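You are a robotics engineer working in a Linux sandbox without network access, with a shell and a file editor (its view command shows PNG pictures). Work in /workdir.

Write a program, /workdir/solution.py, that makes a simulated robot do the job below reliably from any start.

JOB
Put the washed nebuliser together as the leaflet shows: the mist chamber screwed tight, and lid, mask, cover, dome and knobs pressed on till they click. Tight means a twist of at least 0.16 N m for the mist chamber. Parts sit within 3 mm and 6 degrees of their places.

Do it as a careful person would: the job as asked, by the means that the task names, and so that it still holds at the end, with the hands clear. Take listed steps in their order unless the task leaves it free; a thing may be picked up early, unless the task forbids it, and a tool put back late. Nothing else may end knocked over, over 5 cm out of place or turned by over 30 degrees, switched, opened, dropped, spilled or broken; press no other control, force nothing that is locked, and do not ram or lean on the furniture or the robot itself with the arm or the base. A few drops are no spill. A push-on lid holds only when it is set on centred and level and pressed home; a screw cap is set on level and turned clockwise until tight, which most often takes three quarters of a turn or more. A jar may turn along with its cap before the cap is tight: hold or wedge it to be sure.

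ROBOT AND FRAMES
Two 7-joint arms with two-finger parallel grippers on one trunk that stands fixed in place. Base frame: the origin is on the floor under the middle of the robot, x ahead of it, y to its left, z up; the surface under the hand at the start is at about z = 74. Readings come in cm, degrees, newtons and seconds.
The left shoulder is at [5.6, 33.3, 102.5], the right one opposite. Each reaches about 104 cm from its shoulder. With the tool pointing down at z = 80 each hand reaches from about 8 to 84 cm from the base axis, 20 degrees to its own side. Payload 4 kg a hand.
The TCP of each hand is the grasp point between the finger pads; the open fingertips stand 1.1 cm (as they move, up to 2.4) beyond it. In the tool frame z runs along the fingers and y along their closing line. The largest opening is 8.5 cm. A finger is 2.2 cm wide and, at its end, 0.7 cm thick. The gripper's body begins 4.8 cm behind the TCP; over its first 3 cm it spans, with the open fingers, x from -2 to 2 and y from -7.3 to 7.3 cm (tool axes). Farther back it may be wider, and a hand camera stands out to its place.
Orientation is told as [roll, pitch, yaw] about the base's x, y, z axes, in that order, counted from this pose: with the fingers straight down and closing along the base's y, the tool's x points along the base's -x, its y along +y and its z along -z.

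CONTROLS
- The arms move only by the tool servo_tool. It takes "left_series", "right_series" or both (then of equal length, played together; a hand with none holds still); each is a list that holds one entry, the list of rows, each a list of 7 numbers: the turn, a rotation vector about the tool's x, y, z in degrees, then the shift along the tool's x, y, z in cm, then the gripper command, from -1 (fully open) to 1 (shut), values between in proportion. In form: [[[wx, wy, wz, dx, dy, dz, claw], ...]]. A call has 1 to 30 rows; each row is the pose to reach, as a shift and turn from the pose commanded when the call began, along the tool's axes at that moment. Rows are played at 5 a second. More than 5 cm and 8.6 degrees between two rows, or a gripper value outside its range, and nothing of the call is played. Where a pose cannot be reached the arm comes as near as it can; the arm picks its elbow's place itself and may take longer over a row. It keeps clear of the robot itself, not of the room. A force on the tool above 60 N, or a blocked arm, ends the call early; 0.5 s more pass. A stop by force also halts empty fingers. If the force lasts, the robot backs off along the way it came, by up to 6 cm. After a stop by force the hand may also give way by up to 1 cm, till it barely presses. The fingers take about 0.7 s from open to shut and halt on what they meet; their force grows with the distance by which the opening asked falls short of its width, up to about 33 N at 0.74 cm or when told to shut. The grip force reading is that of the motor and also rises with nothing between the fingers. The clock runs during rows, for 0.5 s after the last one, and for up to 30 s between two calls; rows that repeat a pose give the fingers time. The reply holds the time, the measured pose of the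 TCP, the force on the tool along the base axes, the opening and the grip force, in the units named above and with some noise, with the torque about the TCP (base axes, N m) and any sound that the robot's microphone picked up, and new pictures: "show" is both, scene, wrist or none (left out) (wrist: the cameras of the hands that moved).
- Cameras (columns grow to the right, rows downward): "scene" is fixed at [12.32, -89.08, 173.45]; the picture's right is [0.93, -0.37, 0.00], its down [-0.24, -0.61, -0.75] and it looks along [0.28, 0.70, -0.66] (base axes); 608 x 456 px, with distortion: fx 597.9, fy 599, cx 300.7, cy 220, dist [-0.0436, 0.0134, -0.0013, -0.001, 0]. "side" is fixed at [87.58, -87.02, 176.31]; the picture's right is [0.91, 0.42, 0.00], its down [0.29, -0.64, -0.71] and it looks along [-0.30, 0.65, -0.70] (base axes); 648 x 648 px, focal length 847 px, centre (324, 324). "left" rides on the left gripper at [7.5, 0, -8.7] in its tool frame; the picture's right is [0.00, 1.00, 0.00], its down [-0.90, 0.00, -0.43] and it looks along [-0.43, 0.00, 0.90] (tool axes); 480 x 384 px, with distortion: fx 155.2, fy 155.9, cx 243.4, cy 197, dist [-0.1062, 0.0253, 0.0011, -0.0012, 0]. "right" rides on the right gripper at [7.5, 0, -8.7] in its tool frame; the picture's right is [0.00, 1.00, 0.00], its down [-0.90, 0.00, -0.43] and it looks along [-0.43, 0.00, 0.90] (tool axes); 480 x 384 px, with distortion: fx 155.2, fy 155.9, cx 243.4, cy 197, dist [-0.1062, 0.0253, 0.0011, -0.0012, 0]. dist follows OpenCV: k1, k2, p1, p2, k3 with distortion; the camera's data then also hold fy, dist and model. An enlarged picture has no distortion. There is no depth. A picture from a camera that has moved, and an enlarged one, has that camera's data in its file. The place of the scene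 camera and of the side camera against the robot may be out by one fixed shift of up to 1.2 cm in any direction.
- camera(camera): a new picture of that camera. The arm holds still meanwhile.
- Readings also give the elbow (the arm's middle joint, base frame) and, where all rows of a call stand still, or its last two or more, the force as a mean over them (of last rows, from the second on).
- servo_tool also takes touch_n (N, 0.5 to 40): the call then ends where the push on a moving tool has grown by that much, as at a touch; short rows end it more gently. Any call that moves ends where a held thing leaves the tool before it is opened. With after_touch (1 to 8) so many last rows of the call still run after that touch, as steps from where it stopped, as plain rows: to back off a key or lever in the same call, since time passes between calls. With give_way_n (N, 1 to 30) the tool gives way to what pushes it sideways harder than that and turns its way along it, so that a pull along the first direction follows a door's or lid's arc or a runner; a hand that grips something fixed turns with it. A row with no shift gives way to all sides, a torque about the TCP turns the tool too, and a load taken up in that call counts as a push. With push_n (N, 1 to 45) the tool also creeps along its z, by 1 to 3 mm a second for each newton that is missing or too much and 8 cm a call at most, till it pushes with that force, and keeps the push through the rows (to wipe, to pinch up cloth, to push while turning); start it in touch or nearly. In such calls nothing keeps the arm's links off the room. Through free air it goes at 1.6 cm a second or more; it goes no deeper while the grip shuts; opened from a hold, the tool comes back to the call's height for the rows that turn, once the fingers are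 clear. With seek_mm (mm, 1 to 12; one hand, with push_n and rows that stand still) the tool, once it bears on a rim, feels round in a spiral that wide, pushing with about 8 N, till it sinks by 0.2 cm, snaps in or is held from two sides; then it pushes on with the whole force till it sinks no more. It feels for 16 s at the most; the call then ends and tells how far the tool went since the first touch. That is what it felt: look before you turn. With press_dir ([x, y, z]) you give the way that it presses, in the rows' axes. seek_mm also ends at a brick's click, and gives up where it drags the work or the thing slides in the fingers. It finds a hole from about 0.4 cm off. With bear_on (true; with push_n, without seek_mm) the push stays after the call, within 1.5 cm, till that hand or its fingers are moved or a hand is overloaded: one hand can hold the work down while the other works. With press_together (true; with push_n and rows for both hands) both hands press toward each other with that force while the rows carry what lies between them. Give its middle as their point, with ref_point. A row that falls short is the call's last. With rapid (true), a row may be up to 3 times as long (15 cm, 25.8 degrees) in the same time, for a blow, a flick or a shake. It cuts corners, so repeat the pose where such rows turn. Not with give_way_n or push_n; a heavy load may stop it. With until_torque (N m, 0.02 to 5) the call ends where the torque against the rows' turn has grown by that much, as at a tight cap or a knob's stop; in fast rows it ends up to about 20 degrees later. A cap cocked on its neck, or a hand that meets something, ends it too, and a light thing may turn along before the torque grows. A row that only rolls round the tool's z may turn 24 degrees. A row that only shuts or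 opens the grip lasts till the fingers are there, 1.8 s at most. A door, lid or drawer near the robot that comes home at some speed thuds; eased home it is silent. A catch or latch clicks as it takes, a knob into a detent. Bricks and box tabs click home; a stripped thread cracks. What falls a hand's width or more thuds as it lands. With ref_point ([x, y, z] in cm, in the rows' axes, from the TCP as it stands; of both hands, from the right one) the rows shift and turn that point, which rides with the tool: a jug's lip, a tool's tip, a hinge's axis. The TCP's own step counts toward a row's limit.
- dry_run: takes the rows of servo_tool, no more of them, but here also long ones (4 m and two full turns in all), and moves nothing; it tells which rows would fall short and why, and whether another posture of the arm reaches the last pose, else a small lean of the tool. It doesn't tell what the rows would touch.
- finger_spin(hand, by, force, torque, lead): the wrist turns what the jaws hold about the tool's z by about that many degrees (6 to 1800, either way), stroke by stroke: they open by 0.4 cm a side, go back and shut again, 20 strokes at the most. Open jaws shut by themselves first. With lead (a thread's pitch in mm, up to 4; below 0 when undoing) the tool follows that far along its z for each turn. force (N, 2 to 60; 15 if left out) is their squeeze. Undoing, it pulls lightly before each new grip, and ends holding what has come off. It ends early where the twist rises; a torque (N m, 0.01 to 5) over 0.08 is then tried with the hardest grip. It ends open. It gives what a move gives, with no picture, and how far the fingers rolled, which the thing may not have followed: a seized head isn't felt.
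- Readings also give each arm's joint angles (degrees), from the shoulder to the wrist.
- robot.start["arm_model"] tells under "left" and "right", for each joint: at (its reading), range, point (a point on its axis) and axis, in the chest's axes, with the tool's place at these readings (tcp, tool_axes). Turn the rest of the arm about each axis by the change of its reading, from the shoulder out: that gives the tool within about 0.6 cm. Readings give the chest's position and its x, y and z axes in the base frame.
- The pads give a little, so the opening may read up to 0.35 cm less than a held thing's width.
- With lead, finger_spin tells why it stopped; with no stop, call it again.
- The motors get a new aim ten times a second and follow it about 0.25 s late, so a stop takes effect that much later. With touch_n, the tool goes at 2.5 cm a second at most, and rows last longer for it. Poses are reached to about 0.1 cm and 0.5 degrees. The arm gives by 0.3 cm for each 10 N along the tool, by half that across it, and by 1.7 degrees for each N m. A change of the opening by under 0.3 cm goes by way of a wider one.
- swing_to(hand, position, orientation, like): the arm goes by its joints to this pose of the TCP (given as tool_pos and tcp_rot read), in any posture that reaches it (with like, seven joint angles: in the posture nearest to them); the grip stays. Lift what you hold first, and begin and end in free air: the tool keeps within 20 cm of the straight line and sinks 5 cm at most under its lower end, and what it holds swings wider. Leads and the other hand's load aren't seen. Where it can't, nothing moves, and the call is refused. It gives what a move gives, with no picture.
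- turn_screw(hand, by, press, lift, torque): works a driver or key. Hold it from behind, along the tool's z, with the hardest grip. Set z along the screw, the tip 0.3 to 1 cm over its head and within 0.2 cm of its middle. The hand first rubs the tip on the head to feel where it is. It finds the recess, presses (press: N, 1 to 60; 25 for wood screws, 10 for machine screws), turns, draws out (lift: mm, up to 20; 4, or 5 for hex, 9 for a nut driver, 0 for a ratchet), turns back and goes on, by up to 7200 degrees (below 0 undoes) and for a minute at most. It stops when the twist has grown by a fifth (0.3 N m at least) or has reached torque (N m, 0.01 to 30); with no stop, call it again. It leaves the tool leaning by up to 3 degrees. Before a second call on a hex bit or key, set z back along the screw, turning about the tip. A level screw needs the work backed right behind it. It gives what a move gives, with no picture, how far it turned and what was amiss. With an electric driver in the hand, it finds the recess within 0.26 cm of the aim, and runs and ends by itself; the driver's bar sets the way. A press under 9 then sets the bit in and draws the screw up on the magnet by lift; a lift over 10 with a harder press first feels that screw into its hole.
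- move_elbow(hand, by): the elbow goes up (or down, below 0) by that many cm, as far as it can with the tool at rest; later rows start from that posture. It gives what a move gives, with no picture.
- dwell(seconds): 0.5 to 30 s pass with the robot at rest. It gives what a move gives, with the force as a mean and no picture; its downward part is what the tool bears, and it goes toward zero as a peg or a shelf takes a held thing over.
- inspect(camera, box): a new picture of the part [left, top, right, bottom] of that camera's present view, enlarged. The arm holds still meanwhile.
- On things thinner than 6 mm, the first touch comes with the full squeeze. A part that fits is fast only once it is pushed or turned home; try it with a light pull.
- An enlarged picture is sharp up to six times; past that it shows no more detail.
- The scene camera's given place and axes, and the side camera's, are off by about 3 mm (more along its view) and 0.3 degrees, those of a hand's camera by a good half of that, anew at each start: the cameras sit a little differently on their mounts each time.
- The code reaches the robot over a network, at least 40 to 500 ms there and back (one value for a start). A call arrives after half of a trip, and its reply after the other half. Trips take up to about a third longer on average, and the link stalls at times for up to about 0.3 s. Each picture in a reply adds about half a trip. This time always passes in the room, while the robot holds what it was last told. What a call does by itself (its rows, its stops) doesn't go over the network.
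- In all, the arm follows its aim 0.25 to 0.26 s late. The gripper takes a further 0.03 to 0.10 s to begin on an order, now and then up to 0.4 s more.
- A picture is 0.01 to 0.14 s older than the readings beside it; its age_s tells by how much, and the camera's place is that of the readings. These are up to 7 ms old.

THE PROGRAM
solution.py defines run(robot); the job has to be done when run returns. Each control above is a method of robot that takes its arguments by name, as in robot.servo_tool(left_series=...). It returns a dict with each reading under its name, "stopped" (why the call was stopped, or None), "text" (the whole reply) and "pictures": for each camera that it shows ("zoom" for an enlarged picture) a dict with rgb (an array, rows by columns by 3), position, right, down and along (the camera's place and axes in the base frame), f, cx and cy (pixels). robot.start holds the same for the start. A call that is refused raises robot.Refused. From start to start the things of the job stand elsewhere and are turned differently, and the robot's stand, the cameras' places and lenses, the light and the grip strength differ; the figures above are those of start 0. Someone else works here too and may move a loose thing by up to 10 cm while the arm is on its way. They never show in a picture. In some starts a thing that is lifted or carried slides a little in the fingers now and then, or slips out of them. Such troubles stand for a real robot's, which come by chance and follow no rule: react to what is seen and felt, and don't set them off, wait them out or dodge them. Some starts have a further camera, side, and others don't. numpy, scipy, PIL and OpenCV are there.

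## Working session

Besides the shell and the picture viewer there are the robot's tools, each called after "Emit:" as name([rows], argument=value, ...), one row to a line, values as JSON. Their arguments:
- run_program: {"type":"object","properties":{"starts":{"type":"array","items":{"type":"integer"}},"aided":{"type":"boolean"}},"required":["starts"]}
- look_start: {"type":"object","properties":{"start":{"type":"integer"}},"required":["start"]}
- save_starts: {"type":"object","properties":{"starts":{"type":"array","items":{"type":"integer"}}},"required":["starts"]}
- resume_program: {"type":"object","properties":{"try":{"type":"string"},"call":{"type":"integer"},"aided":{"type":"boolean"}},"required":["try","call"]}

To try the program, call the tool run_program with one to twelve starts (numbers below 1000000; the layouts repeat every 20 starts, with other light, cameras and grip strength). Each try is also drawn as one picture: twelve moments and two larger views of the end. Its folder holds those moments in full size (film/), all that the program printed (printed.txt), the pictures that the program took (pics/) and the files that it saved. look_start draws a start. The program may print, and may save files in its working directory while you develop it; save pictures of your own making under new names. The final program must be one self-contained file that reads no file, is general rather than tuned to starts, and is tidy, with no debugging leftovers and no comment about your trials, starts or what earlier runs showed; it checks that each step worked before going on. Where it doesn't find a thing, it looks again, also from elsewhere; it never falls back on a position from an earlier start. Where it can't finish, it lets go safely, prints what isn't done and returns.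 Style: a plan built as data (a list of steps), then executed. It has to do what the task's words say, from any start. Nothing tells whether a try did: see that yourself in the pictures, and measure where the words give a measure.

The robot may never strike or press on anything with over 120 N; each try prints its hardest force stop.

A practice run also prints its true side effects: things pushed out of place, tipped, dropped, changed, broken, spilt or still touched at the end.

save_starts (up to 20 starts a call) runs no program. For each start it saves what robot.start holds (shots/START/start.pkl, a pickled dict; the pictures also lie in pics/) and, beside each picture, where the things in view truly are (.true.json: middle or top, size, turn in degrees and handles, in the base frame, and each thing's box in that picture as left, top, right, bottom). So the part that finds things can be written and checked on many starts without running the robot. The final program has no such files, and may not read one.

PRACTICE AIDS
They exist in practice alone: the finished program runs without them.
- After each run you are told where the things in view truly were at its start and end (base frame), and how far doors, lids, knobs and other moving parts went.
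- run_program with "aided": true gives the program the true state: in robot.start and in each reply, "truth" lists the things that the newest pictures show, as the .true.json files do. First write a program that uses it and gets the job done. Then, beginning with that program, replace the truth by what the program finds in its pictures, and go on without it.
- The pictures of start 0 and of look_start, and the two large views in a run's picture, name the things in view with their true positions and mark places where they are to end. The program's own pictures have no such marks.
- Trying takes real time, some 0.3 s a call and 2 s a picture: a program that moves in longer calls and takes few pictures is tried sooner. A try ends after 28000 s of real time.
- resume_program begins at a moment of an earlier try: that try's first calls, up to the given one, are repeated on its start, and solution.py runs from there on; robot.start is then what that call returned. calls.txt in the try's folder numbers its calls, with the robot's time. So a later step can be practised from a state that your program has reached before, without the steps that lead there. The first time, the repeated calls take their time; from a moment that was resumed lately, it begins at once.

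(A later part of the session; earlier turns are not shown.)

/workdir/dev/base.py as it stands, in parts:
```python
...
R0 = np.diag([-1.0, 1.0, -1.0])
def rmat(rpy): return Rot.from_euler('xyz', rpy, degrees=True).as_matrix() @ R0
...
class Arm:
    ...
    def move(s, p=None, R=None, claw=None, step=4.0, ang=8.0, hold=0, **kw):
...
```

View /workdir/runs/002_start18/film.png

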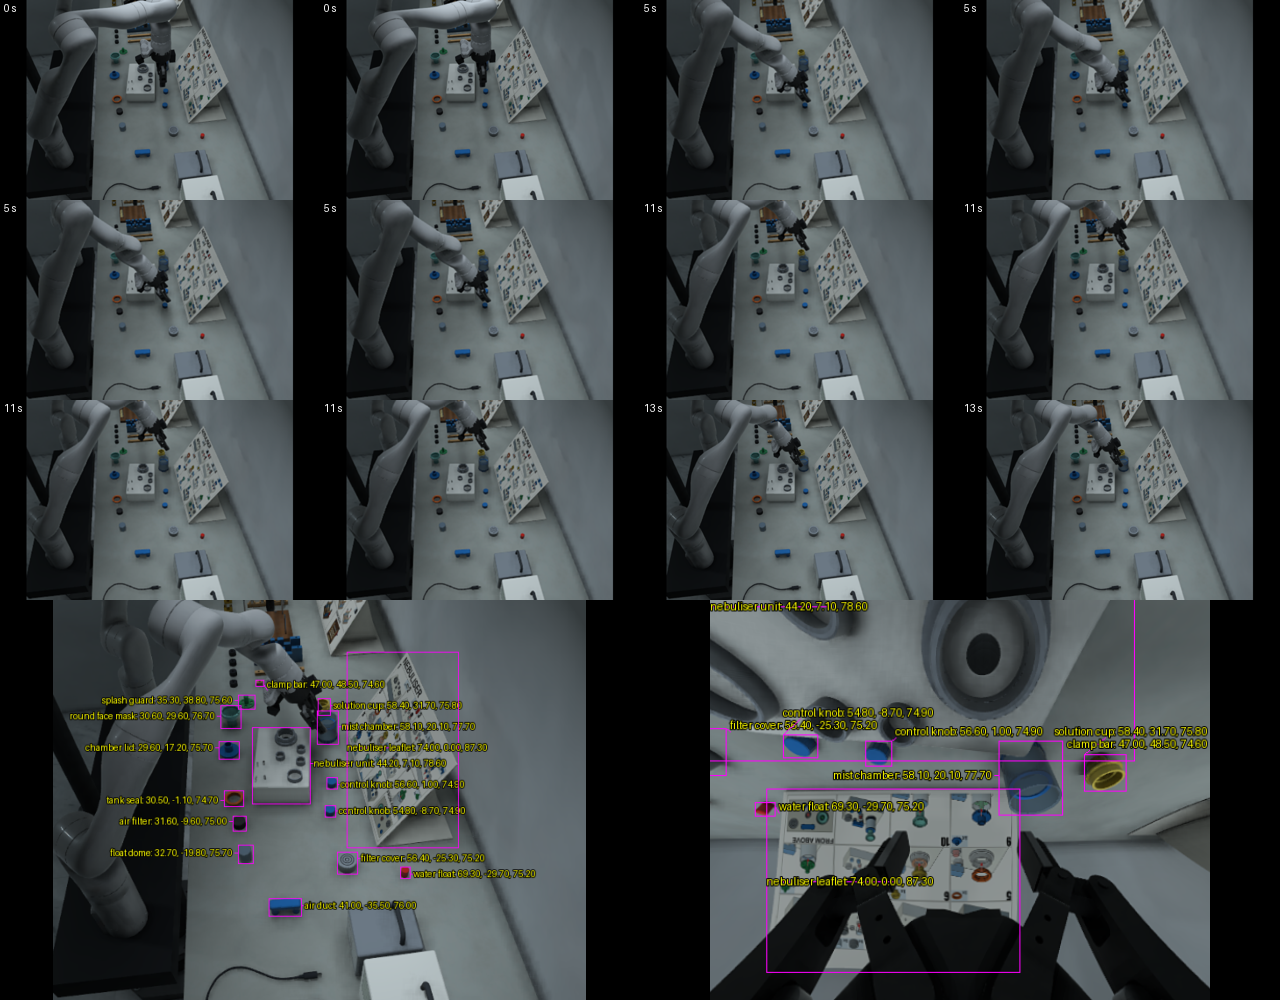

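```bash
cd /workdir; cat dev/base.py > solution.py; cat >> solution.py <<'E'
def run(robot):
    A = Arm(robot, 'right'); L = Arm(robot,'left')
    L.move([45,45,108])
    r = A.move([58,0,110], rmat([0,-62,0]), claw=-1, show='wrist')
    print(r['text'])
    p = r['pictures']['right']
    def proj(P):
        d = np.array(P)-p['position']; z=d@p['along']
        x,y = d@p['right']/z, d@p['down']/z; r2=x*x+y*y; k=1+p['dist'][0]*r2+p['dist'][1]*r2*r2
        return p['cx']+p['f']*x*k, p['cy']+p['f']*y*k
    u,v = proj([74,0,87.3])
    robot.inspect(camera='right', box=[int(u-110),max(0,int(v-88)),int(u+110),int(v+88)])
    for t in (0.5,-0.1,-0.65):
        for y in (15.5,5.2,-5.2,-15.5):
            u,v = proj([74+t*9.5,y,87.3+t*13.2])
            robot.inspect(camera='right', box=[int(u-35),max(0,int(v-28)),int(u+35),int(v+28)])
E
```

```text
(no output)
```

Emit:
run_program(starts=[18])

```text
start 18: the program ran to its end; ended at 10 s after 15 calls; force stops 0; side effects: none; picture: runs/003_start18/film.png
truly, at the start (base frame, cm): nebuliser unit middle [44.2, 7.1, 78.6], turned -97.0 degrees; tank seal middle [30.5, -1.1, 74.7], turned 24.0 degrees; solution cup middle [58.4, 31.7, 75.8], turned 54.0 degrees; splash guard middle [35.3, 38.8, 75.6], turned 18.0 degrees; air duct middle [41.0, -35.5, 76.0], turned -3.0 degrees; air filter middle [31.6, -9.6, 75.0], turned -94.0 degrees; water float middle [69.3, -29.7, 75.2], turned -33.0 degrees; mist chamber middle [58.1, 20.1, 77.7], turned -23.0 degrees; chamber lid middle [29.6, 17.2, 75.7], turned -123.0 degrees; round face mask middle [30.6, 29.6, 76.7], turned 11.0 degrees; filter cover middle [56.4, -25.3, 75.2], turned -95.0 degrees; float dome middle [32.7, -19.8, 75.7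], turned 68.0 degrees; control knob middle [54.8, -8.7, 74.9], turned 69.0 degrees; control knob middle [56.6, 1.0, 74.9], turned -22.0 degrees; nebuliser leaflet middle [74.0, 0.0, 87.3], turned -90.0 degrees; clamp bar middle [47.0, 48.5, 74.6], turned -90.0 degrees
truly, at the end (base frame, cm): nebuliser unit middle [44.2, 7.1, 78.6], turned -97.0 degrees; tank seal middle [30.5, -1.1, 74.7], turned 24.0 degrees; solution cup middle [58.4, 31.7, 75.8], turned 54.0 degrees; splash guard middle [35.3, 38.8, 75.6], turned 18.0 degrees; air duct middle [41.0, -35.5, 76.0], turned -3.0 degrees; air filter middle [31.6, -9.6, 75.0], turned -94.0 degrees; water float middle [69.3, -29.7, 75.2], turned -33.0 degrees; mist chamber middle [58.1, 20.1, 77.7], turned -23.0 degrees; chamber lid middle [29.6, 17.2, 75.7], turned -123.0 degrees; round face mask middle [30.6, 29.6, 76.7], turned 11.0 degrees; filter cover middle [56.4, -25.3, 75.2], turned -95.0 degrees; float dome middle [32.7, -19.8, 75.7], turned 68.0 degrees; control knob middle [54.8, -8.7, 74.9], turned 69.0 degrees; control knob middle [56.6, 1.0, 74.9], turned -22.0 degrees; nebuliser leaflet middle [74.0, 0.0, 87.3], turned -90.0 degrees; clamp bar middle [47.0, 48.5, 74.6], turned -90.0 degrees
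time_s: 5.2
left_tool_pos: [45.0, 44.74, 107.88]
left_tcp_rot: [0.0, 0.0, 0.0]
left_wrist_force: [1.5, -0.6, -0.4]
left_moment: [0.0, -0.02, 0.01]
left_grip_width: 8.53
left_gripper_force: 0.0
left_joint angles: [-59.5, 24.5, -64.7, 83.8, 22.1, 85.6, 175.1]
left_elbow: [13.79, 47.82, 140.89]
right_tool_pos: [58.05, -0.18, 110.22]
right_tcp_rot: [0.1, -61.9, -0.3]
right_wrist_force: [-0.1, 0.0, 0.4]
right_moment: [0.0, 0.01, 0.03]
right_grip_width: 8.51
right_gripper_force: 0.1
right_joint angles: [41.6, 21.6, -15.4, 101.8, 85.0, 51.1, 69.3]
right_elbow: [17.47, -23.4, 141.66]
right joints allow a turn about the tool's z of: [240.0, -100.0]
chest position: [-0.0, 0.0, 102.48]
chest axes: [[1.0, 0.0, 0.0], [0.0, 1.0, 0.0], [0.0, 0.0, 1.0]]
```

```bash
cd /workdir; python3 - <<'E'
from PIL import Image
import glob
fs=sorted(glob.glob('runs/003_start18/pics/*zoom.png'))
print(fs)
Image.open(fs[0]).rotate(180).resize((960,768),Image.LANCZOS).save('v/leaf0.png')
W=Image.new('RGB',(480*4,384*3))
for j,f in enumerate(fs[1:]):
    W.paste(Image.open(f).rotate(180),(480*(j%4),384*(j//4)))
W.save('v/leaf.png')
E
```

```text
['runs/003_start18/pics/004_zoom.png', 'runs/003_start18/pics/005_zoom.png', 'runs/003_start18/pics/006_zoom.png', 'runs/003_start18/pics/007_zoom.png', 'runs/003_start18/pics/008_zoom.png', 'runs/003_start18/pics/009_zoom.png', 'runs/003_start18/pics/010_zoom.png', 'runs/003_start18/pics/011_zoom.png', 'runs/003_start18/pics/012_zoom.png', 'runs/003_start18/pics/013_zoom.png', 'runs/003_start18/pics/014_zoom.png', 'runs/003_start18/pics/015_zoom.png', 'runs/003_start18/pics/016_zoom.png']
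```

View /workdir/v/leaf.png

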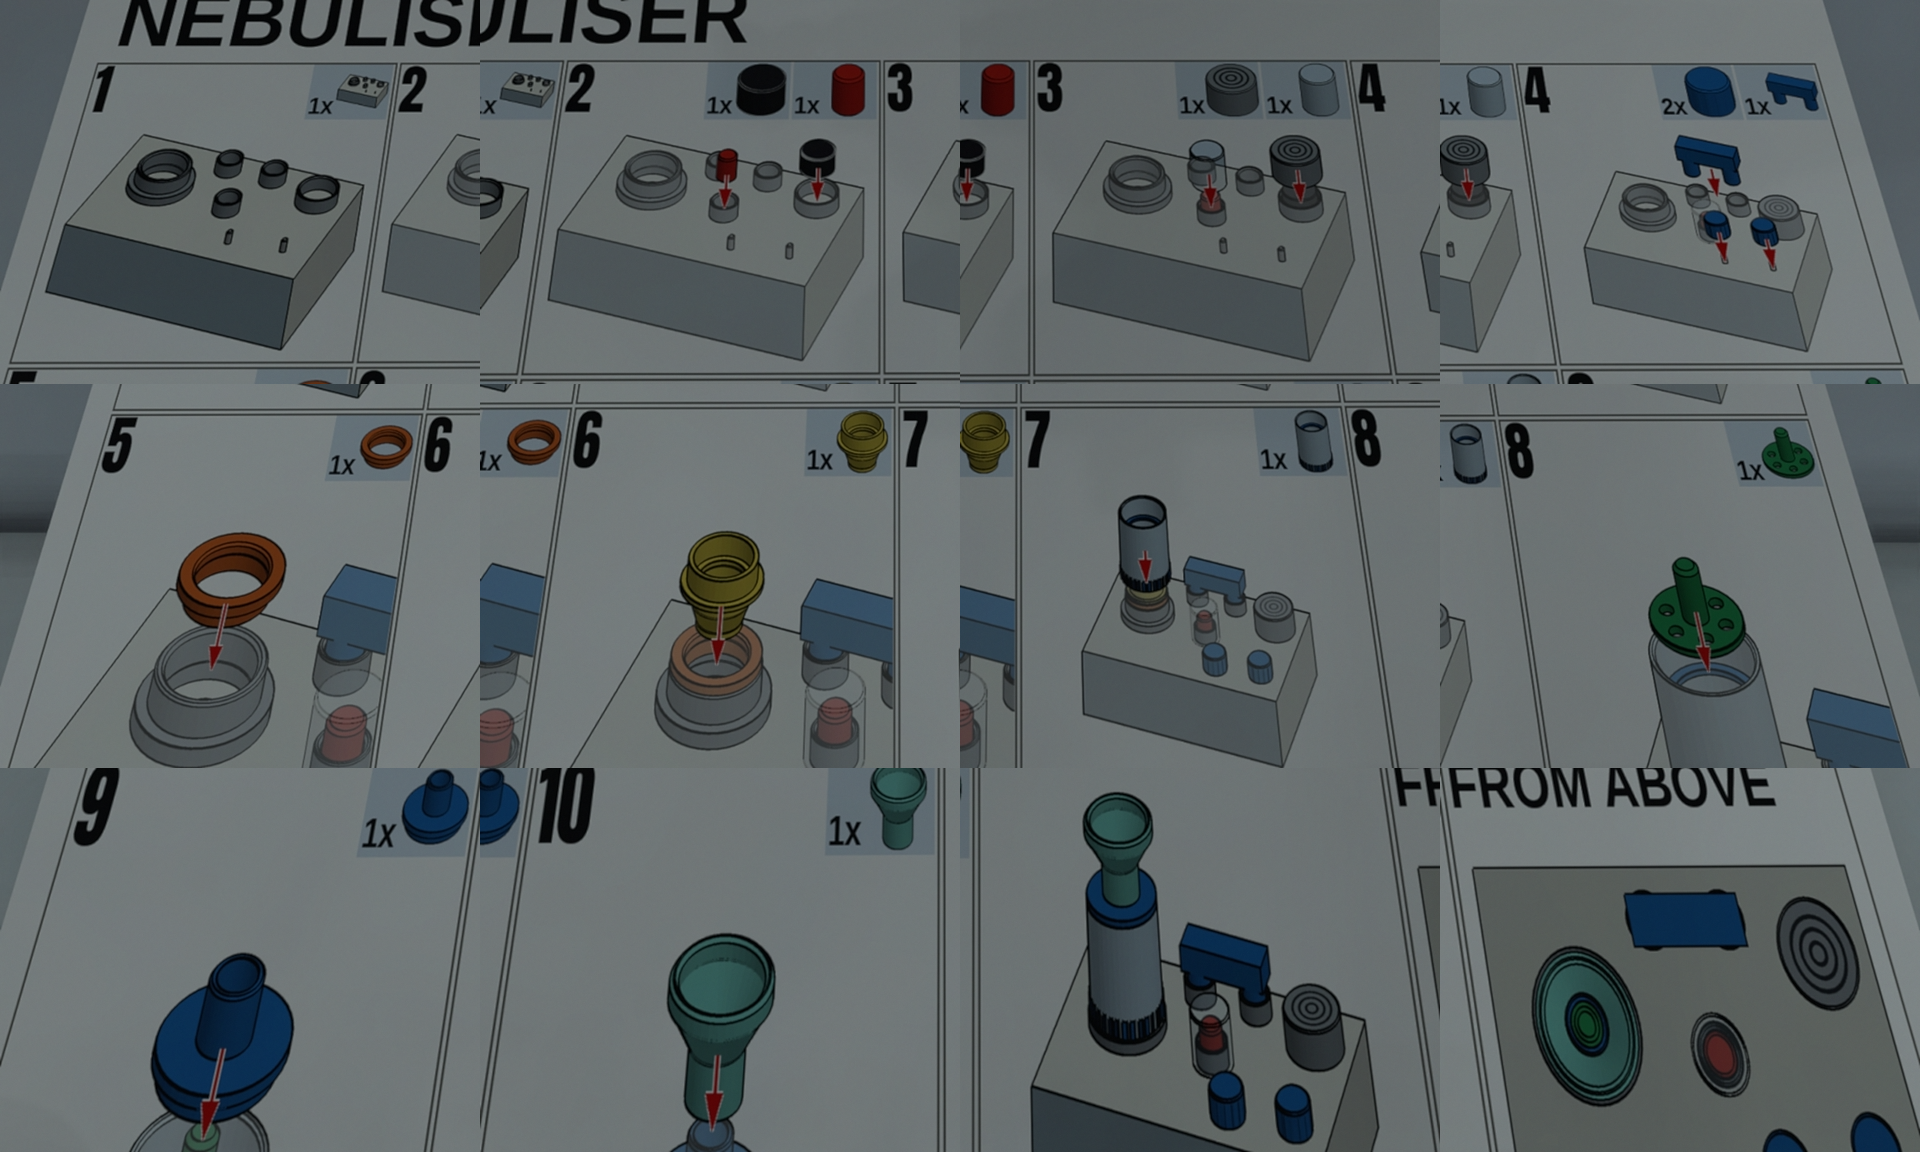

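View /workdir/v/leaf0.png

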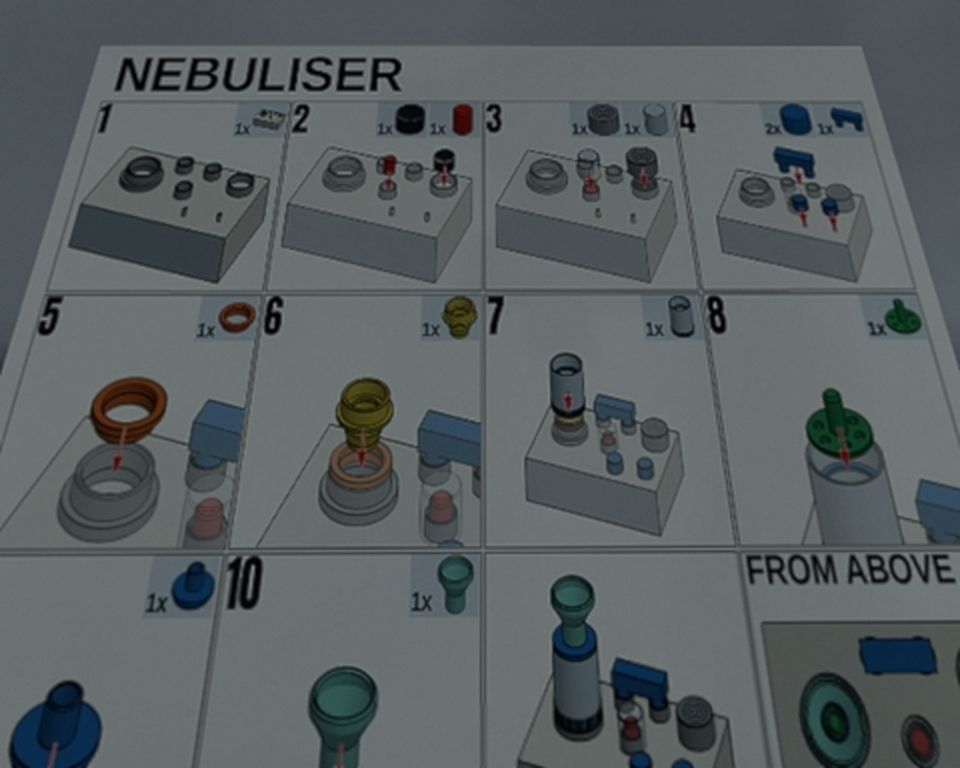

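```bash
cd /workdir; cat >> dev/base.py <<'E'
def project(p, P):
    d = np.atleast_2d(np.array(P, float)) - p['position']; z = d @ p['along']
    x, y = d @ p['right'] / z, d @ p['down'] / z
    if 'dist' in p:
        k1, k2, p1, p2, k3 = p['dist']; r2 = x * x + y * y; k = 1 + k1 * r2 + k2 * r2 * r2
        x, y = x * k + 2 * p1 * x * y + p2 * (r2 + 2 * x * x), y * k + p1 * (r2 + 2 * y * y) + 2 * p2 * x * y
    return np.stack([p['cx'] + p['f'] * x, p['cy'] + p.get('fy', p['f']) * y], -1)
def zoom(robot, cam, p, P, half):
    u, v = project(p, P)[0]
    H, W = p['rgb'].shape[:2]
    d = np.linalg.norm(np.array(P) - p['position'])
    h = max(H / 12, half * p['f'] / d); w = h * W / H
    return robot.inspect(camera=cam, box=[int(max(0, u - w)), int(max(0, v - h)), int(min(W, u + w)), int(min(H, v + h))])['pictures']['zoom']
E
cat dev/base.py > solution.py; cat >> solution.py <<'E'
def run(robot):
    A = Arm(robot, 'right'); L = Arm(robot,'left')
    T = robot.start['truth']
    print(T)
    if isinstance(T, dict): T = T['things']
    out = {}
    L.move([40,50,108]); A.move([40,-45,108])
    ps = robot.camera(camera='side')['pictures']['side']
    for i,t in enumerate(T):
        if t['name'] in ('nebuliser leaflet','clamp bar'): continue
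        out[(t['name'],i,'side')] = zoom(robot,'side',ps,t['centre'],max(t['size'])*.6)
    for i,t in enumerate(T):
        if t['name'] in ('nebuliser leaflet','clamp bar'): continue
        c = np.array(t['centre'])
        arm = L if c[1]>5 else A
        other = A if arm is L else L
        other.move([40,50 if other is L else -45,108], rmat([0,0,0]))
        arm.move([arm.p[0],arm.p[1],100])
        R = rmat([0,-25.5,0])
        cam = np.array([c[0],c[1],93 if 'unit' not in t['name'] else 104])
        p = cam - R@np.array([7.5,0,-8.7])
        if p[0]>64 and abs(p[1])<26:
            R = rmat([0,0,90 if arm is A else -90]) @ R0 @ R
            p = cam - R@np.array([7.5,0,-8.7])
        arm.move([p[0],p[1],100],R)
        r = arm.move(p,R,show='wrist',hold=2)
        pc = r['pictures'][arm.side]
        out[(t['name'],i,'top')] = zoom(robot,arm.side,pc,c,max(t['size'])*.6)
        if 'unit' in t['name']:
            for dx in (-3.5,3.5):
                for dy in (-7,0,7):
                    out[(t['name'],i,'top%g_%g'%(dx,dy))] = zoom(robot,arm.side,pc,c+[dx,dy,3],3)
        arm.move([arm.p[0],arm.p[1],100])
    pickle.dump((T,out),open('geo.pkl','wb'))
E
```

```text
(no output)
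```

Emit:
run_program(starts=[18], aided=true)

```text
start 18: the program crashed; ended at 19 s after 23 calls; force stops 0; side effects: none; picture: runs/004_start18/film.png
truly, at the start (base frame, cm): nebuliser unit middle [44.2, 7.1, 78.6], turned -97.0 degrees; tank seal middle [30.5, -1.1, 74.7], turned 24.0 degrees; solution cup middle [58.4, 31.7, 75.8], turned 54.0 degrees; splash guard middle [35.3, 38.8, 75.6], turned 18.0 degrees; air duct middle [41.0, -35.5, 76.0], turned -3.0 degrees; air filter middle [31.6, -9.6, 75.0], turned -94.0 degrees; water float middle [69.3, -29.7, 75.2], turned -33.0 degrees; mist chamber middle [58.1, 20.1, 77.7], turned -23.0 degrees; chamber lid middle [29.6, 17.2, 75.7], turned -123.0 degrees; round face mask middle [30.6, 29.6, 76.7], turned 11.0 degrees; filter cover middle [56.4, -25.3, 75.2], turned -95.0 degrees; float dome middle [32.7, -19.8, 75.7], turned 68.0 degrees; control knob middle [54.8, -8.7, 74.9], turned 69.0 degrees; control knob middle [56.6, 1.0, 74.9], turned -22.0 degrees; nebuliser leaflet middle [74.0, 0.0, 87.3], turned -90.0 degrees; clamp bar middle [47.0, 48.5, 74.6], turned -90.0 degrees
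truly, at the end (base frame, cm): nebuliser unit middle [44.2, 7.1, 78.6], turned -97.0 degrees; tank seal middle [30.5, -1.1, 74.7], turned 24.0 degrees; solution cup middle [58.4, 31.7, 75.8], turned 54.0 degrees; splash guard middle [35.3, 38.8, 75.6], turned 18.0 degrees; air duct middle [41.0, -35.5, 76.0], turned -3.0 degrees; air filter middle [31.6, -9.6, 75.0], turned -94.0 degrees; water float middle [69.3, -29.7, 75.2], turned -33.0 degrees; mist chamber middle [58.1, 20.1, 77.7], turned -23.0 degrees; chamber lid middle [29.6, 17.2, 75.7], turned -123.0 degrees; round face mask middle [30.6, 29.6, 76.7], turned 11.0 degrees; filter cover middle [56.4, -25.3, 75.2], turned -95.0 degrees; float dome middle [32.7, -19.8, 75.7], turned 68.0 degrees; control knob middle [54.8, -8.7, 74.9], turned 69.0 degrees; control knob middle [56.6, 1.0, 74.9], turned -22.0 degrees; nebuliser leaflet middle [74.0, 0.0, 87.3], turned -90.0 degrees; black plug middle [44.6, -51.0, 74.7], turned -90.0 degrees
foot_top_z': [74.0, 78.0]}, {'name': 'air filter', 'centre': [31.6, -9.6, 75.0], 'size': [3.2, 3.2, 2.0], 'yaw': -94.0, 'tilt': 0, 'foot_top_z': [74.0, 76.0]}, {'name': 'water float', 'centre': [69.3, -29.7, 75.2], 'size': [1.8, 1.8, 2.4], 'yaw': -33.0, 'tilt': 0, 'foot_top_z': [74.0, 76.4]}, {'name': 'mist chamber', 'centre': [58.1, 20.1, 77.7], 'size': [5.8, 5.8, 7.5], 'yaw': -23.0, 'tilt': 0, 'foot_top_z': [74.0, 81.5]}, {'name': 'chamber lid', 'centre': [29.6, 17.2, 75.7], 'size': [5.8, 5.8, 3.4], 'yaw': -123.0, 'tilt': 0, 'foot_top_z': [74.0, 77.4]}, {'name': 'round face mask', 'centre': [30.6, 29.6, 76.7], 'size': [5.8, 5.8, 5.4], 'yaw': 11.0, 'tilt': 0, 'foot_top_z': [74.0, 79.4]}, {'name': 'filter cover', 'centre': [56.4, -25.3, 75.2], 'size': [4.6, 4.6, 2.5], 'yaw':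 -95.0, 'tilt': 0, 'foot_top_z': [74.0, 76.5]}, {'name': 'float dome', 'centre': [32.7, -19.8, 75.7], 'size': [3.2, 3.2, 3.4], 'yaw': 68.0, 'tilt': 0, 'foot_top_z': [74.0, 77.4]}, {'name': 'control knob', 'centre': [54.8, -8.7, 74.9], 'size': [2.7, 2.7, 1.8], 'yaw': 69.0, 'tilt': 0, 'foot_top_z': [74.0, 75.8]}, {'name': 'control knob', 'centre': [56.6, 1.0, 74.9], 'size': [2.7, 2.7, 1.8], 'yaw': -22.0, 'tilt': 0, 'foot_top_z': [74.0, 75.8]}, {'name': 'nebuliser leaflet', 'centre': [74.0, 0.0, 87.3], 'size': [42.0, 19.3, 26.5], 'yaw': -90.0, 'tilt': 0, 'foot_top_z': [74.0, 100.5]}, {'name': 'clamp bar', 'centre': [47.0, 48.5, 74.6], 'size': [1.6, 16.6, 1.2], 'yaw': -90.0, 'tilt': 0, 'foot_top_z': [74.0, 75.2]}]
Traceback (most recent call last):
  File "solution.py", line 76, in run
    out[(t['name'],i,'top%g_%g'%(dx,dy))] = zoom(robot,arm.side,pc,c+[dx,dy,3],3)
                                            ~~~~^^^^^^^^^^^^^^^^^^^^^^^^^^^^^^^^^
  File "solution.py", line 44, in zoom
    return robot.inspect(camera=cam, box=[int(max(0, u - w)), int(max(0, v - h)), int(min(W, u + w)), int(min(H, v + h))])['pictures']['zoom']
           ~~~~~~~~~~~~~^^^^^^^^^^^^^^^^^^^^^^^^^^^^^^^^^^^^^^^^^^^^^^^^^^^^^^^^^^^^^^^^^^^^^^^^^^^^^^^^^^^^^^^^^^^^^^^^^^
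Refused: -14 is not a number from 0 to 384
```

```bash
cd /workdir; sed -i 's/R = rmat(\[0,-25.5,0\])/R = rmat([0,0,0])/; s/^    print(T)$//' solution.py; sed -i "s/93 if 'unit' not in t\['name'\] else 104/95 if 'unit' not in t['name'] else 104/" solution.py
```

```text
(no output)
```

Emit:
run_program(starts=[18], aided=true)

```text
start 18: the program ran to its end; ended at 145 s after 107 calls; force stops 0; side effects: none; picture: runs/005_start18/film.png
truly, at the start (base frame, cm): nebuliser unit middle [44.2, 7.1, 78.6], turned -97.0 degrees; tank seal middle [30.5, -1.1, 74.7], turned 24.0 degrees; solution cup middle [58.4, 31.7, 75.8], turned 54.0 degrees; splash guard middle [35.3, 38.8, 75.6], turned 18.0 degrees; air duct middle [41.0, -35.5, 76.0], turned -3.0 degrees; air filter middle [31.6, -9.6, 75.0], turned -94.0 degrees; water float middle [69.3, -29.7, 75.2], turned -33.0 degrees; mist chamber middle [58.1, 20.1, 77.7], turned -23.0 degrees; chamber lid middle [29.6, 17.2, 75.7], turned -123.0 degrees; round face mask middle [30.6, 29.6, 76.7], turned 11.0 degrees; filter cover middle [56.4, -25.3, 75.2], turned -95.0 degrees; float dome middle [32.7, -19.8, 75.7], turned 68.0 degrees; control knob middle [54.8, -8.7, 74.9], turned 69.0 degrees; control knob middle [56.6, 1.0, 74.9], turned -22.0 degrees; nebuliser leaflet middle [74.0, 0.0, 87.3], turned -90.0 degrees; clamp bar middle [47.0, 48.5, 74.6], turned -90.0 degrees
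truly, at the end (base frame, cm): nebuliser unit middle [44.2, 7.1, 78.6], turned -97.0 degrees; tank seal middle [30.5, -1.1, 74.7], turned 24.0 degrees; solution cup middle [58.4, 31.7, 75.8], turned 54.0 degrees; splash guard middle [35.3, 38.8, 75.6], turned 18.0 degrees; air duct middle [41.0, -35.5, 76.0], turned -3.0 degrees; air filter middle [31.6, -9.6, 75.0], turned -94.0 degrees; water float middle [69.3, -29.7, 75.2], turned -33.0 degrees; mist chamber middle [58.1, 20.1, 77.7], turned -23.0 degrees; chamber lid middle [29.6, 17.2, 75.7], turned -123.0 degrees; round face mask middle [30.6, 29.6, 76.7], turned 11.0 degrees; filter cover middle [56.4, -25.3, 75.2], turned -95.0 degrees; float dome middle [32.7, -19.8, 75.7], turned 68.0 degrees; control knob middle [54.8, -8.7, 74.9], turned 69.0 degrees; control knob middle [56.6, 1.0, 74.9], turned -22.0 degrees; nebuliser leaflet middle [74.7, 0.2, 87.3], turned -88.0 degrees; thumb nut middle [31.5, 49.0, 74.8], turned 90.0 degrees
```

```bash
cd /workdir; cat > dev/view.py <<'E'
import numpy as np, cv2
from PIL import Image
def norm(im, g=0.75):
    a=im.astype(np.float32); hi=np.percentile(a,99.5)
    return (np.clip(a/hi,0,1)**g*255).astype(np.uint8)
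def sheet(ims, cols, path, size=None, labels=None, nrm=True):
    if size is None: size=(ims[0].shape[1],ims[0].shape[0])
    rows=(len(ims)+cols-1)//cols
    W=np.zeros((rows*size[1],cols*size[0],3),np.uint8)
    for j,im in enumerate(ims):
        a=cv2.resize(norm(im) if nrm else im,size,interpolation=cv2.INTER_AREA if im.shape[1]>size[0] else cv2.INTER_CUBIC)
        if labels: cv2.putText(a,str(labels[j]),(3,14),cv2.FONT_HERSHEY_SIMPLEX,0.45,(255,255,0),1,cv2.LINE_AA)
        W[(j//cols)*size[1]:(j//cols+1)*size[1],(j%cols)*size[0]:(j%cols+1)*size[0]]=a
    Image.fromarray(W).save(path)
E
python3 - <<'E'
import pickle,sys
sys.path.insert(0,'dev')
from view import *
T,o=pickle.load(open('runs/005_start18/geo.pkl','rb'))
k=[k for k in o if k[2]=='side']
sheet([o[x]['rgb'] for x in k],5,'v/a.png',(380,380),k)
k=[k for k in o if k[2]!='side']
sheet([o[x]['rgb'] for x in k],5,'v/b.png',(380,304),k)
E
```

```text
(no output)
```

View /workdir/v/a.png

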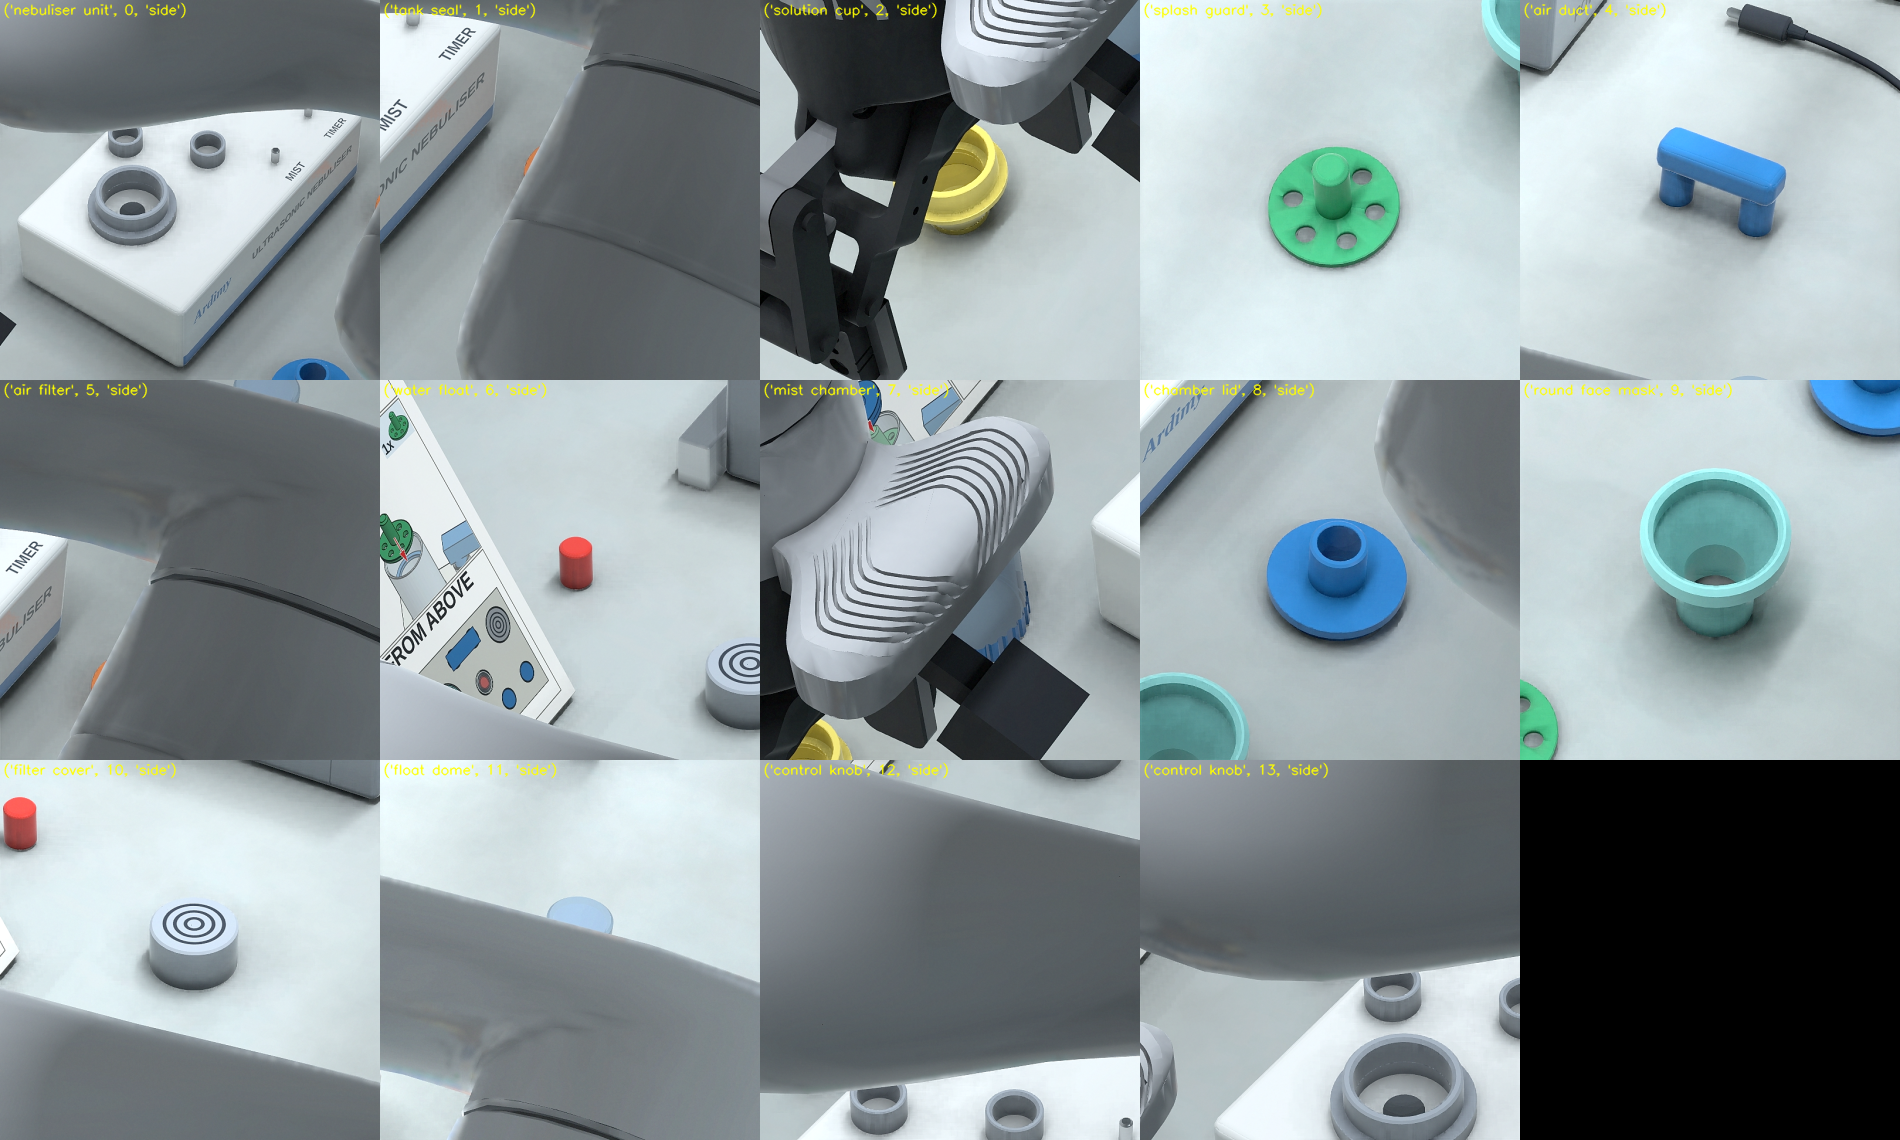

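View /workdir/v/b.png

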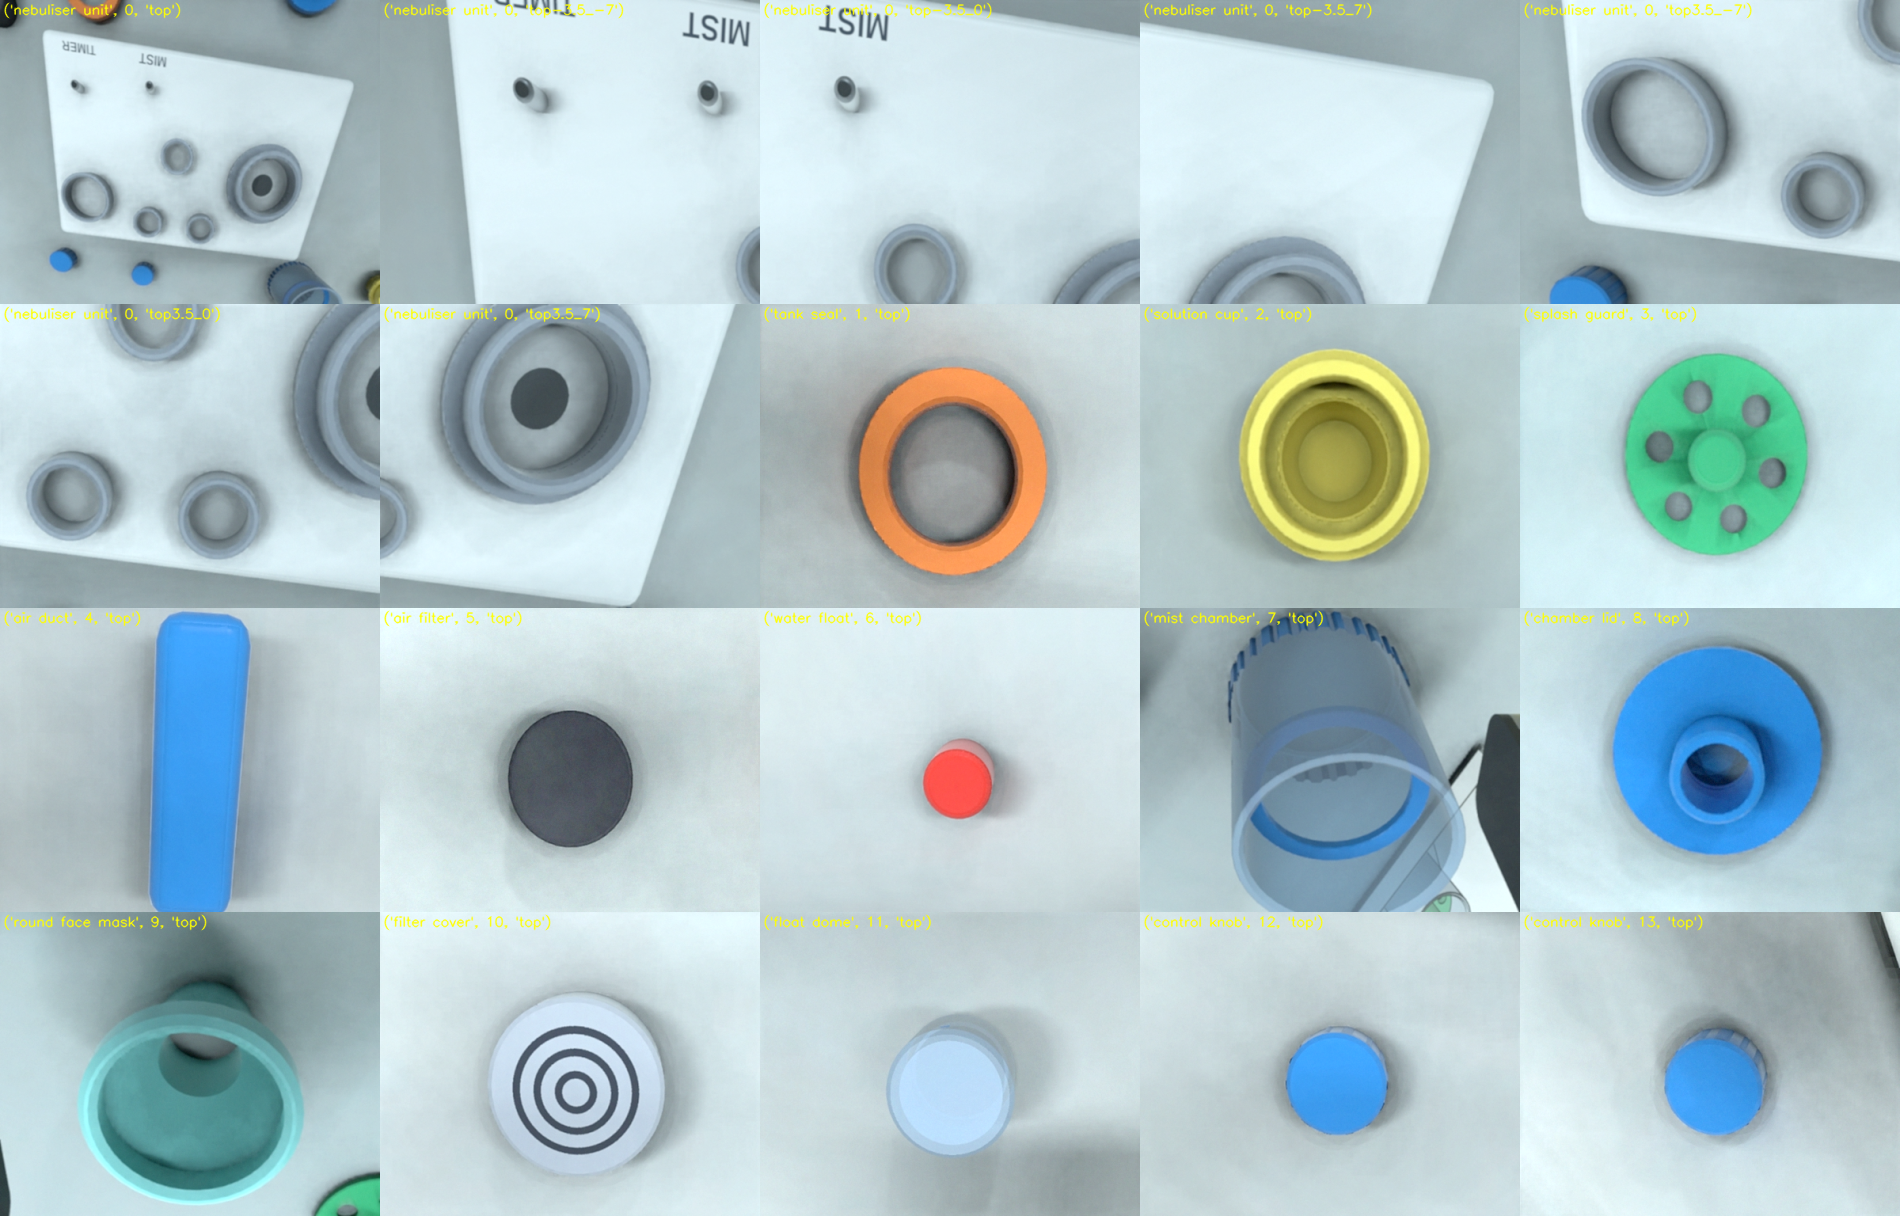

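```bash
cd /workdir; cat > dev/t1.py <<'E'
def run(robot):
    A = Arm(robot, 'right'); L = Arm(robot,'left')
    T = robot.start['truth']
    out = []
    L.move([30,55,108], rmat([0,0,45]))
    U = [t for t in T if 'unit' in t['name']][0]
    c = np.array(U['centre']); y = np.radians(U['yaw'])
    ex = np.array([np.cos(y),np.sin(y),0]); ey = np.array([-np.sin(y),np.cos(y),0])
    feats = [(-6.5,1.5),(0.5,0),(1,4.8),(8.3,3.5),(2.5,-4),(7.5,-4)]
    for yaw, off, z in ((0,(0,0),92),(-60,(0,-3),90),(-120,(-2,0),92),(-175,(-6,0),92),(20,(-6,3),88)):
        R = rmat([0,0,yaw])
        r = A.move([c[0]+off[0],c[1]+off[1],z],R,show='wrist',hold=2)
        print(r['text'])
        pc = r['pictures']['right']
        rd = {k:v for k,v in r.items() if k not in('pictures','truth')}
        out.append((rd,pc))
        for f in feats:
            try:
                P = c+f[0]*ex+f[1]*ey+[0,0,3.5]
                out.append((rd,zoom(robot,'right',pc,P,4)))
            except robot.Refused as e: print(e)
    pickle.dump((T,out),open('geo.pkl','wb'))
E
cat dev/base.py dev/t1.py > solution.py
```

```text
(no output)
```

Emit:
run_program(starts=[1], aided=true)

```text
start 1: the program ran to its end; ended at 22 s after 36 calls; force stops 0; side effects: none; picture: runs/006_start1/film.png
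truly, at the start (base frame, cm): nebuliser unit middle [43.9, -2.8, 78.6], turned -90.0 degrees; tank seal middle [57.6, 10.4, 74.7], turned 89.0 degrees; solution cup middle [40.3, 35.6, 75.8], turned -35.0 degrees; splash guard middle [38.7, 15.6, 75.6], turned -119.0 degrees; air duct middle [30.5, -38.2, 76.0], turned 179.0 degrees; air filter middle [40.5, -30.5, 75.0], turned -140.0 degrees; water float middle [28.8, -24.6, 75.2], turned -69.0 degrees; mist chamber middle [25.4, 28.1, 77.7], turned -144.0 degrees; chamber lid middle [47.4, 25.0, 75.7], turned 18.0 degrees; round face mask middle [27.3, 1.3, 76.7], turned 67.0 degrees; filter cover middle [47.9, -32.7, 75.2], turned 33.0 degrees; float dome middle [40.3, -20.9, 75.7], turned -177.0 degrees; control knob middle [56.1, -0.3, 74.9], turned 76.0 degrees; control knob middle [58.0, -7.8, 74.9], turned -46.0 degrees; nebuliser leaflet middle [73.5, 1.7, 87.3], turned -94.0 degrees
truly, at the end (base frame, cm): nebuliser unit middle [43.9, -2.8, 78.6], turned -90.0 degrees; tank seal middle [57.6, 10.4, 74.7], turned 89.0 degrees; solution cup middle [40.3, 35.6, 75.8], turned -35.0 degrees; splash guard middle [38.7, 15.6, 75.6], turned -119.0 degrees; air duct middle [30.5, -38.2, 76.0], turned 179.0 degrees; air filter middle [40.5, -30.5, 75.0], turned -140.0 degrees; water float middle [28.8, -24.6, 75.2], turned -69.0 degrees; mist chamber middle [25.4, 28.1, 77.7], turned -144.0 degrees; chamber lid middle [47.4, 25.0, 75.7], turned 18.0 degrees; round face mask middle [27.3, 1.3, 76.7], turned 67.0 degrees; filter cover middle [47.9, -32.7, 75.2], turned 33.0 degrees; float dome middle [40.3, -20.9, 75.7], turned -177.0 degrees; control knob middle [56.1, -0.3, 74.9], turned 76.0 degrees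; control knob middle [58.0, -7.8, 74.9], turned -46.0 degrees; thumb nut middle [31.5, 56.0, 74.8], turned 90.0 degrees; thumb nut middle [31.5, 50.0, 74.8], turned 90.0 degrees
[0.0, 0.0, 1.0]]
time_s: 12.6
left_tool_pos: [29.96, 54.96, 107.95]
left_tcp_rot: [0.2, 0.1, 44.8]
left_wrist_force: [-0.2, -0.6, 0.1]
left_mean force: [-0.1, -0.01, -0.03]
left_moment: [0.0, -0.02, -0.01]
left_grip_width: 8.53
left_gripper_force: 0.1
left_joint angles: [-71.9, 3.6, -31.1, 97.2, 2.0, 79.9, 175.7]
left_elbow: [6.29, 35.27, 144.42]
right_tool_pos: [41.94, -2.8, 92.06]
right_tcp_rot: [-0.2, 0.0, -120.0]
right_wrist_force: [-0.1, 0.1, -0.2]
right_mean force: [-0.47, 0.08, 0.14]
right_moment: [0.0, -0.03, -0.01]
right_grip_width: 8.52
right_gripper_force: 0.1
right_joint angles: [33.4, 29.1, -9.6, 92.6, 5.3, 58.7, 15.5]
right_elbow: [23.41, -22.21, 139.22]
right joints allow a turn about the tool's z of: [250.0, -210.0]
chest position: [-0.01, -0.01, 102.47]
chest axes: [[1.0, 0.0, 0.0], [0.0, 1.0, 0.0], [0.0, 0.0, 1.0]]
time_s: 15.7
left_tool_pos: [29.96, 54.96, 107.95]
left_tcp_rot: [0.2, 0.1, 44.8]
left_wrist_force: [0.5, 0.7, -0.2]
left_mean force: [-0.05, 0.32, 0.27]
left_moment: [0.03, 0.03, 0.0]
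left_grip_width: 8.53
left_gripper_force: 0.1
left_joint angles: [-71.9, 3.6, -31.1, 97.2, 2.0, 79.9, 175.7]
left_elbow: [6.29, 35.27, 144.42]
right_tool_pos: [37.94, -2.85, 92.02]
right_tcp_rot: [-0.3, 0.0, -174.9]
right_wrist_force: [0.1, -0.9, 0.1]
right_mean force: [-0.1, -0.09, -0.31]
right_moment: [0.0, -0.02, 0.01]
right_grip_width: 8.52
right_gripper_force: 0.1
right_joint angles: [45.2, 25.0, 3.1, 99.2, -1.8, 55.7, -36.3]
right_elbow: [18.86, -20.81, 140.48]
right joints allow a turn about the tool's z of: [200.0, -270.0]
chest position: [-0.01, -0.01, 102.47]
chest axes: [[1.0, 0.0, 0.0], [0.0, 1.0, 0.0], [0.0, 0.0, 1.0]]
time_s: 21.7
left_tool_pos: [29.96, 54.96, 107.95]
left_tcp_rot: [0.2, 0.1, 44.8]
left_wrist_force: [0.0, 0.2, -0.4]
left_mean force: [-0.42, -0.13, -0.02]
left_moment: [-0.03, -0.03, 0.02]
left_grip_width: 8.53
left_gripper_force: 0.1
left_joint angles: [-71.9, 3.6, -31.1, 97.2, 2.0, 79.9, 175.7]
left_elbow: [6.29, 35.27, 144.42]
right_tool_pos: [37.88, 0.17, 87.97]
right_tcp_rot: [0.2, 0.0, 20.1]
right_wrist_force: [-0.3, -0.8, 0.8]
right_mean force: [-0.31, 0.0, -0.04]
right_moment: [-0.03, -0.03, -0.02]
right_grip_width: 8.52
right_gripper_force: 0.0
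right_joint angles: [79.1, 38.7, 52.7, 99.5, -35.3, 59.9, -173.7]
right_elbow: [11.69, -6.64, 134.94]
right joints allow a turn about the tool's z of: [20.0, -360.0]
chest position: [-0.01, -0.01, 102.47]
chest axes: [[1.0, 0.0, 0.0], [0.0, 1.0, 0.0], [0.0, 0.0, 1.0]]
```

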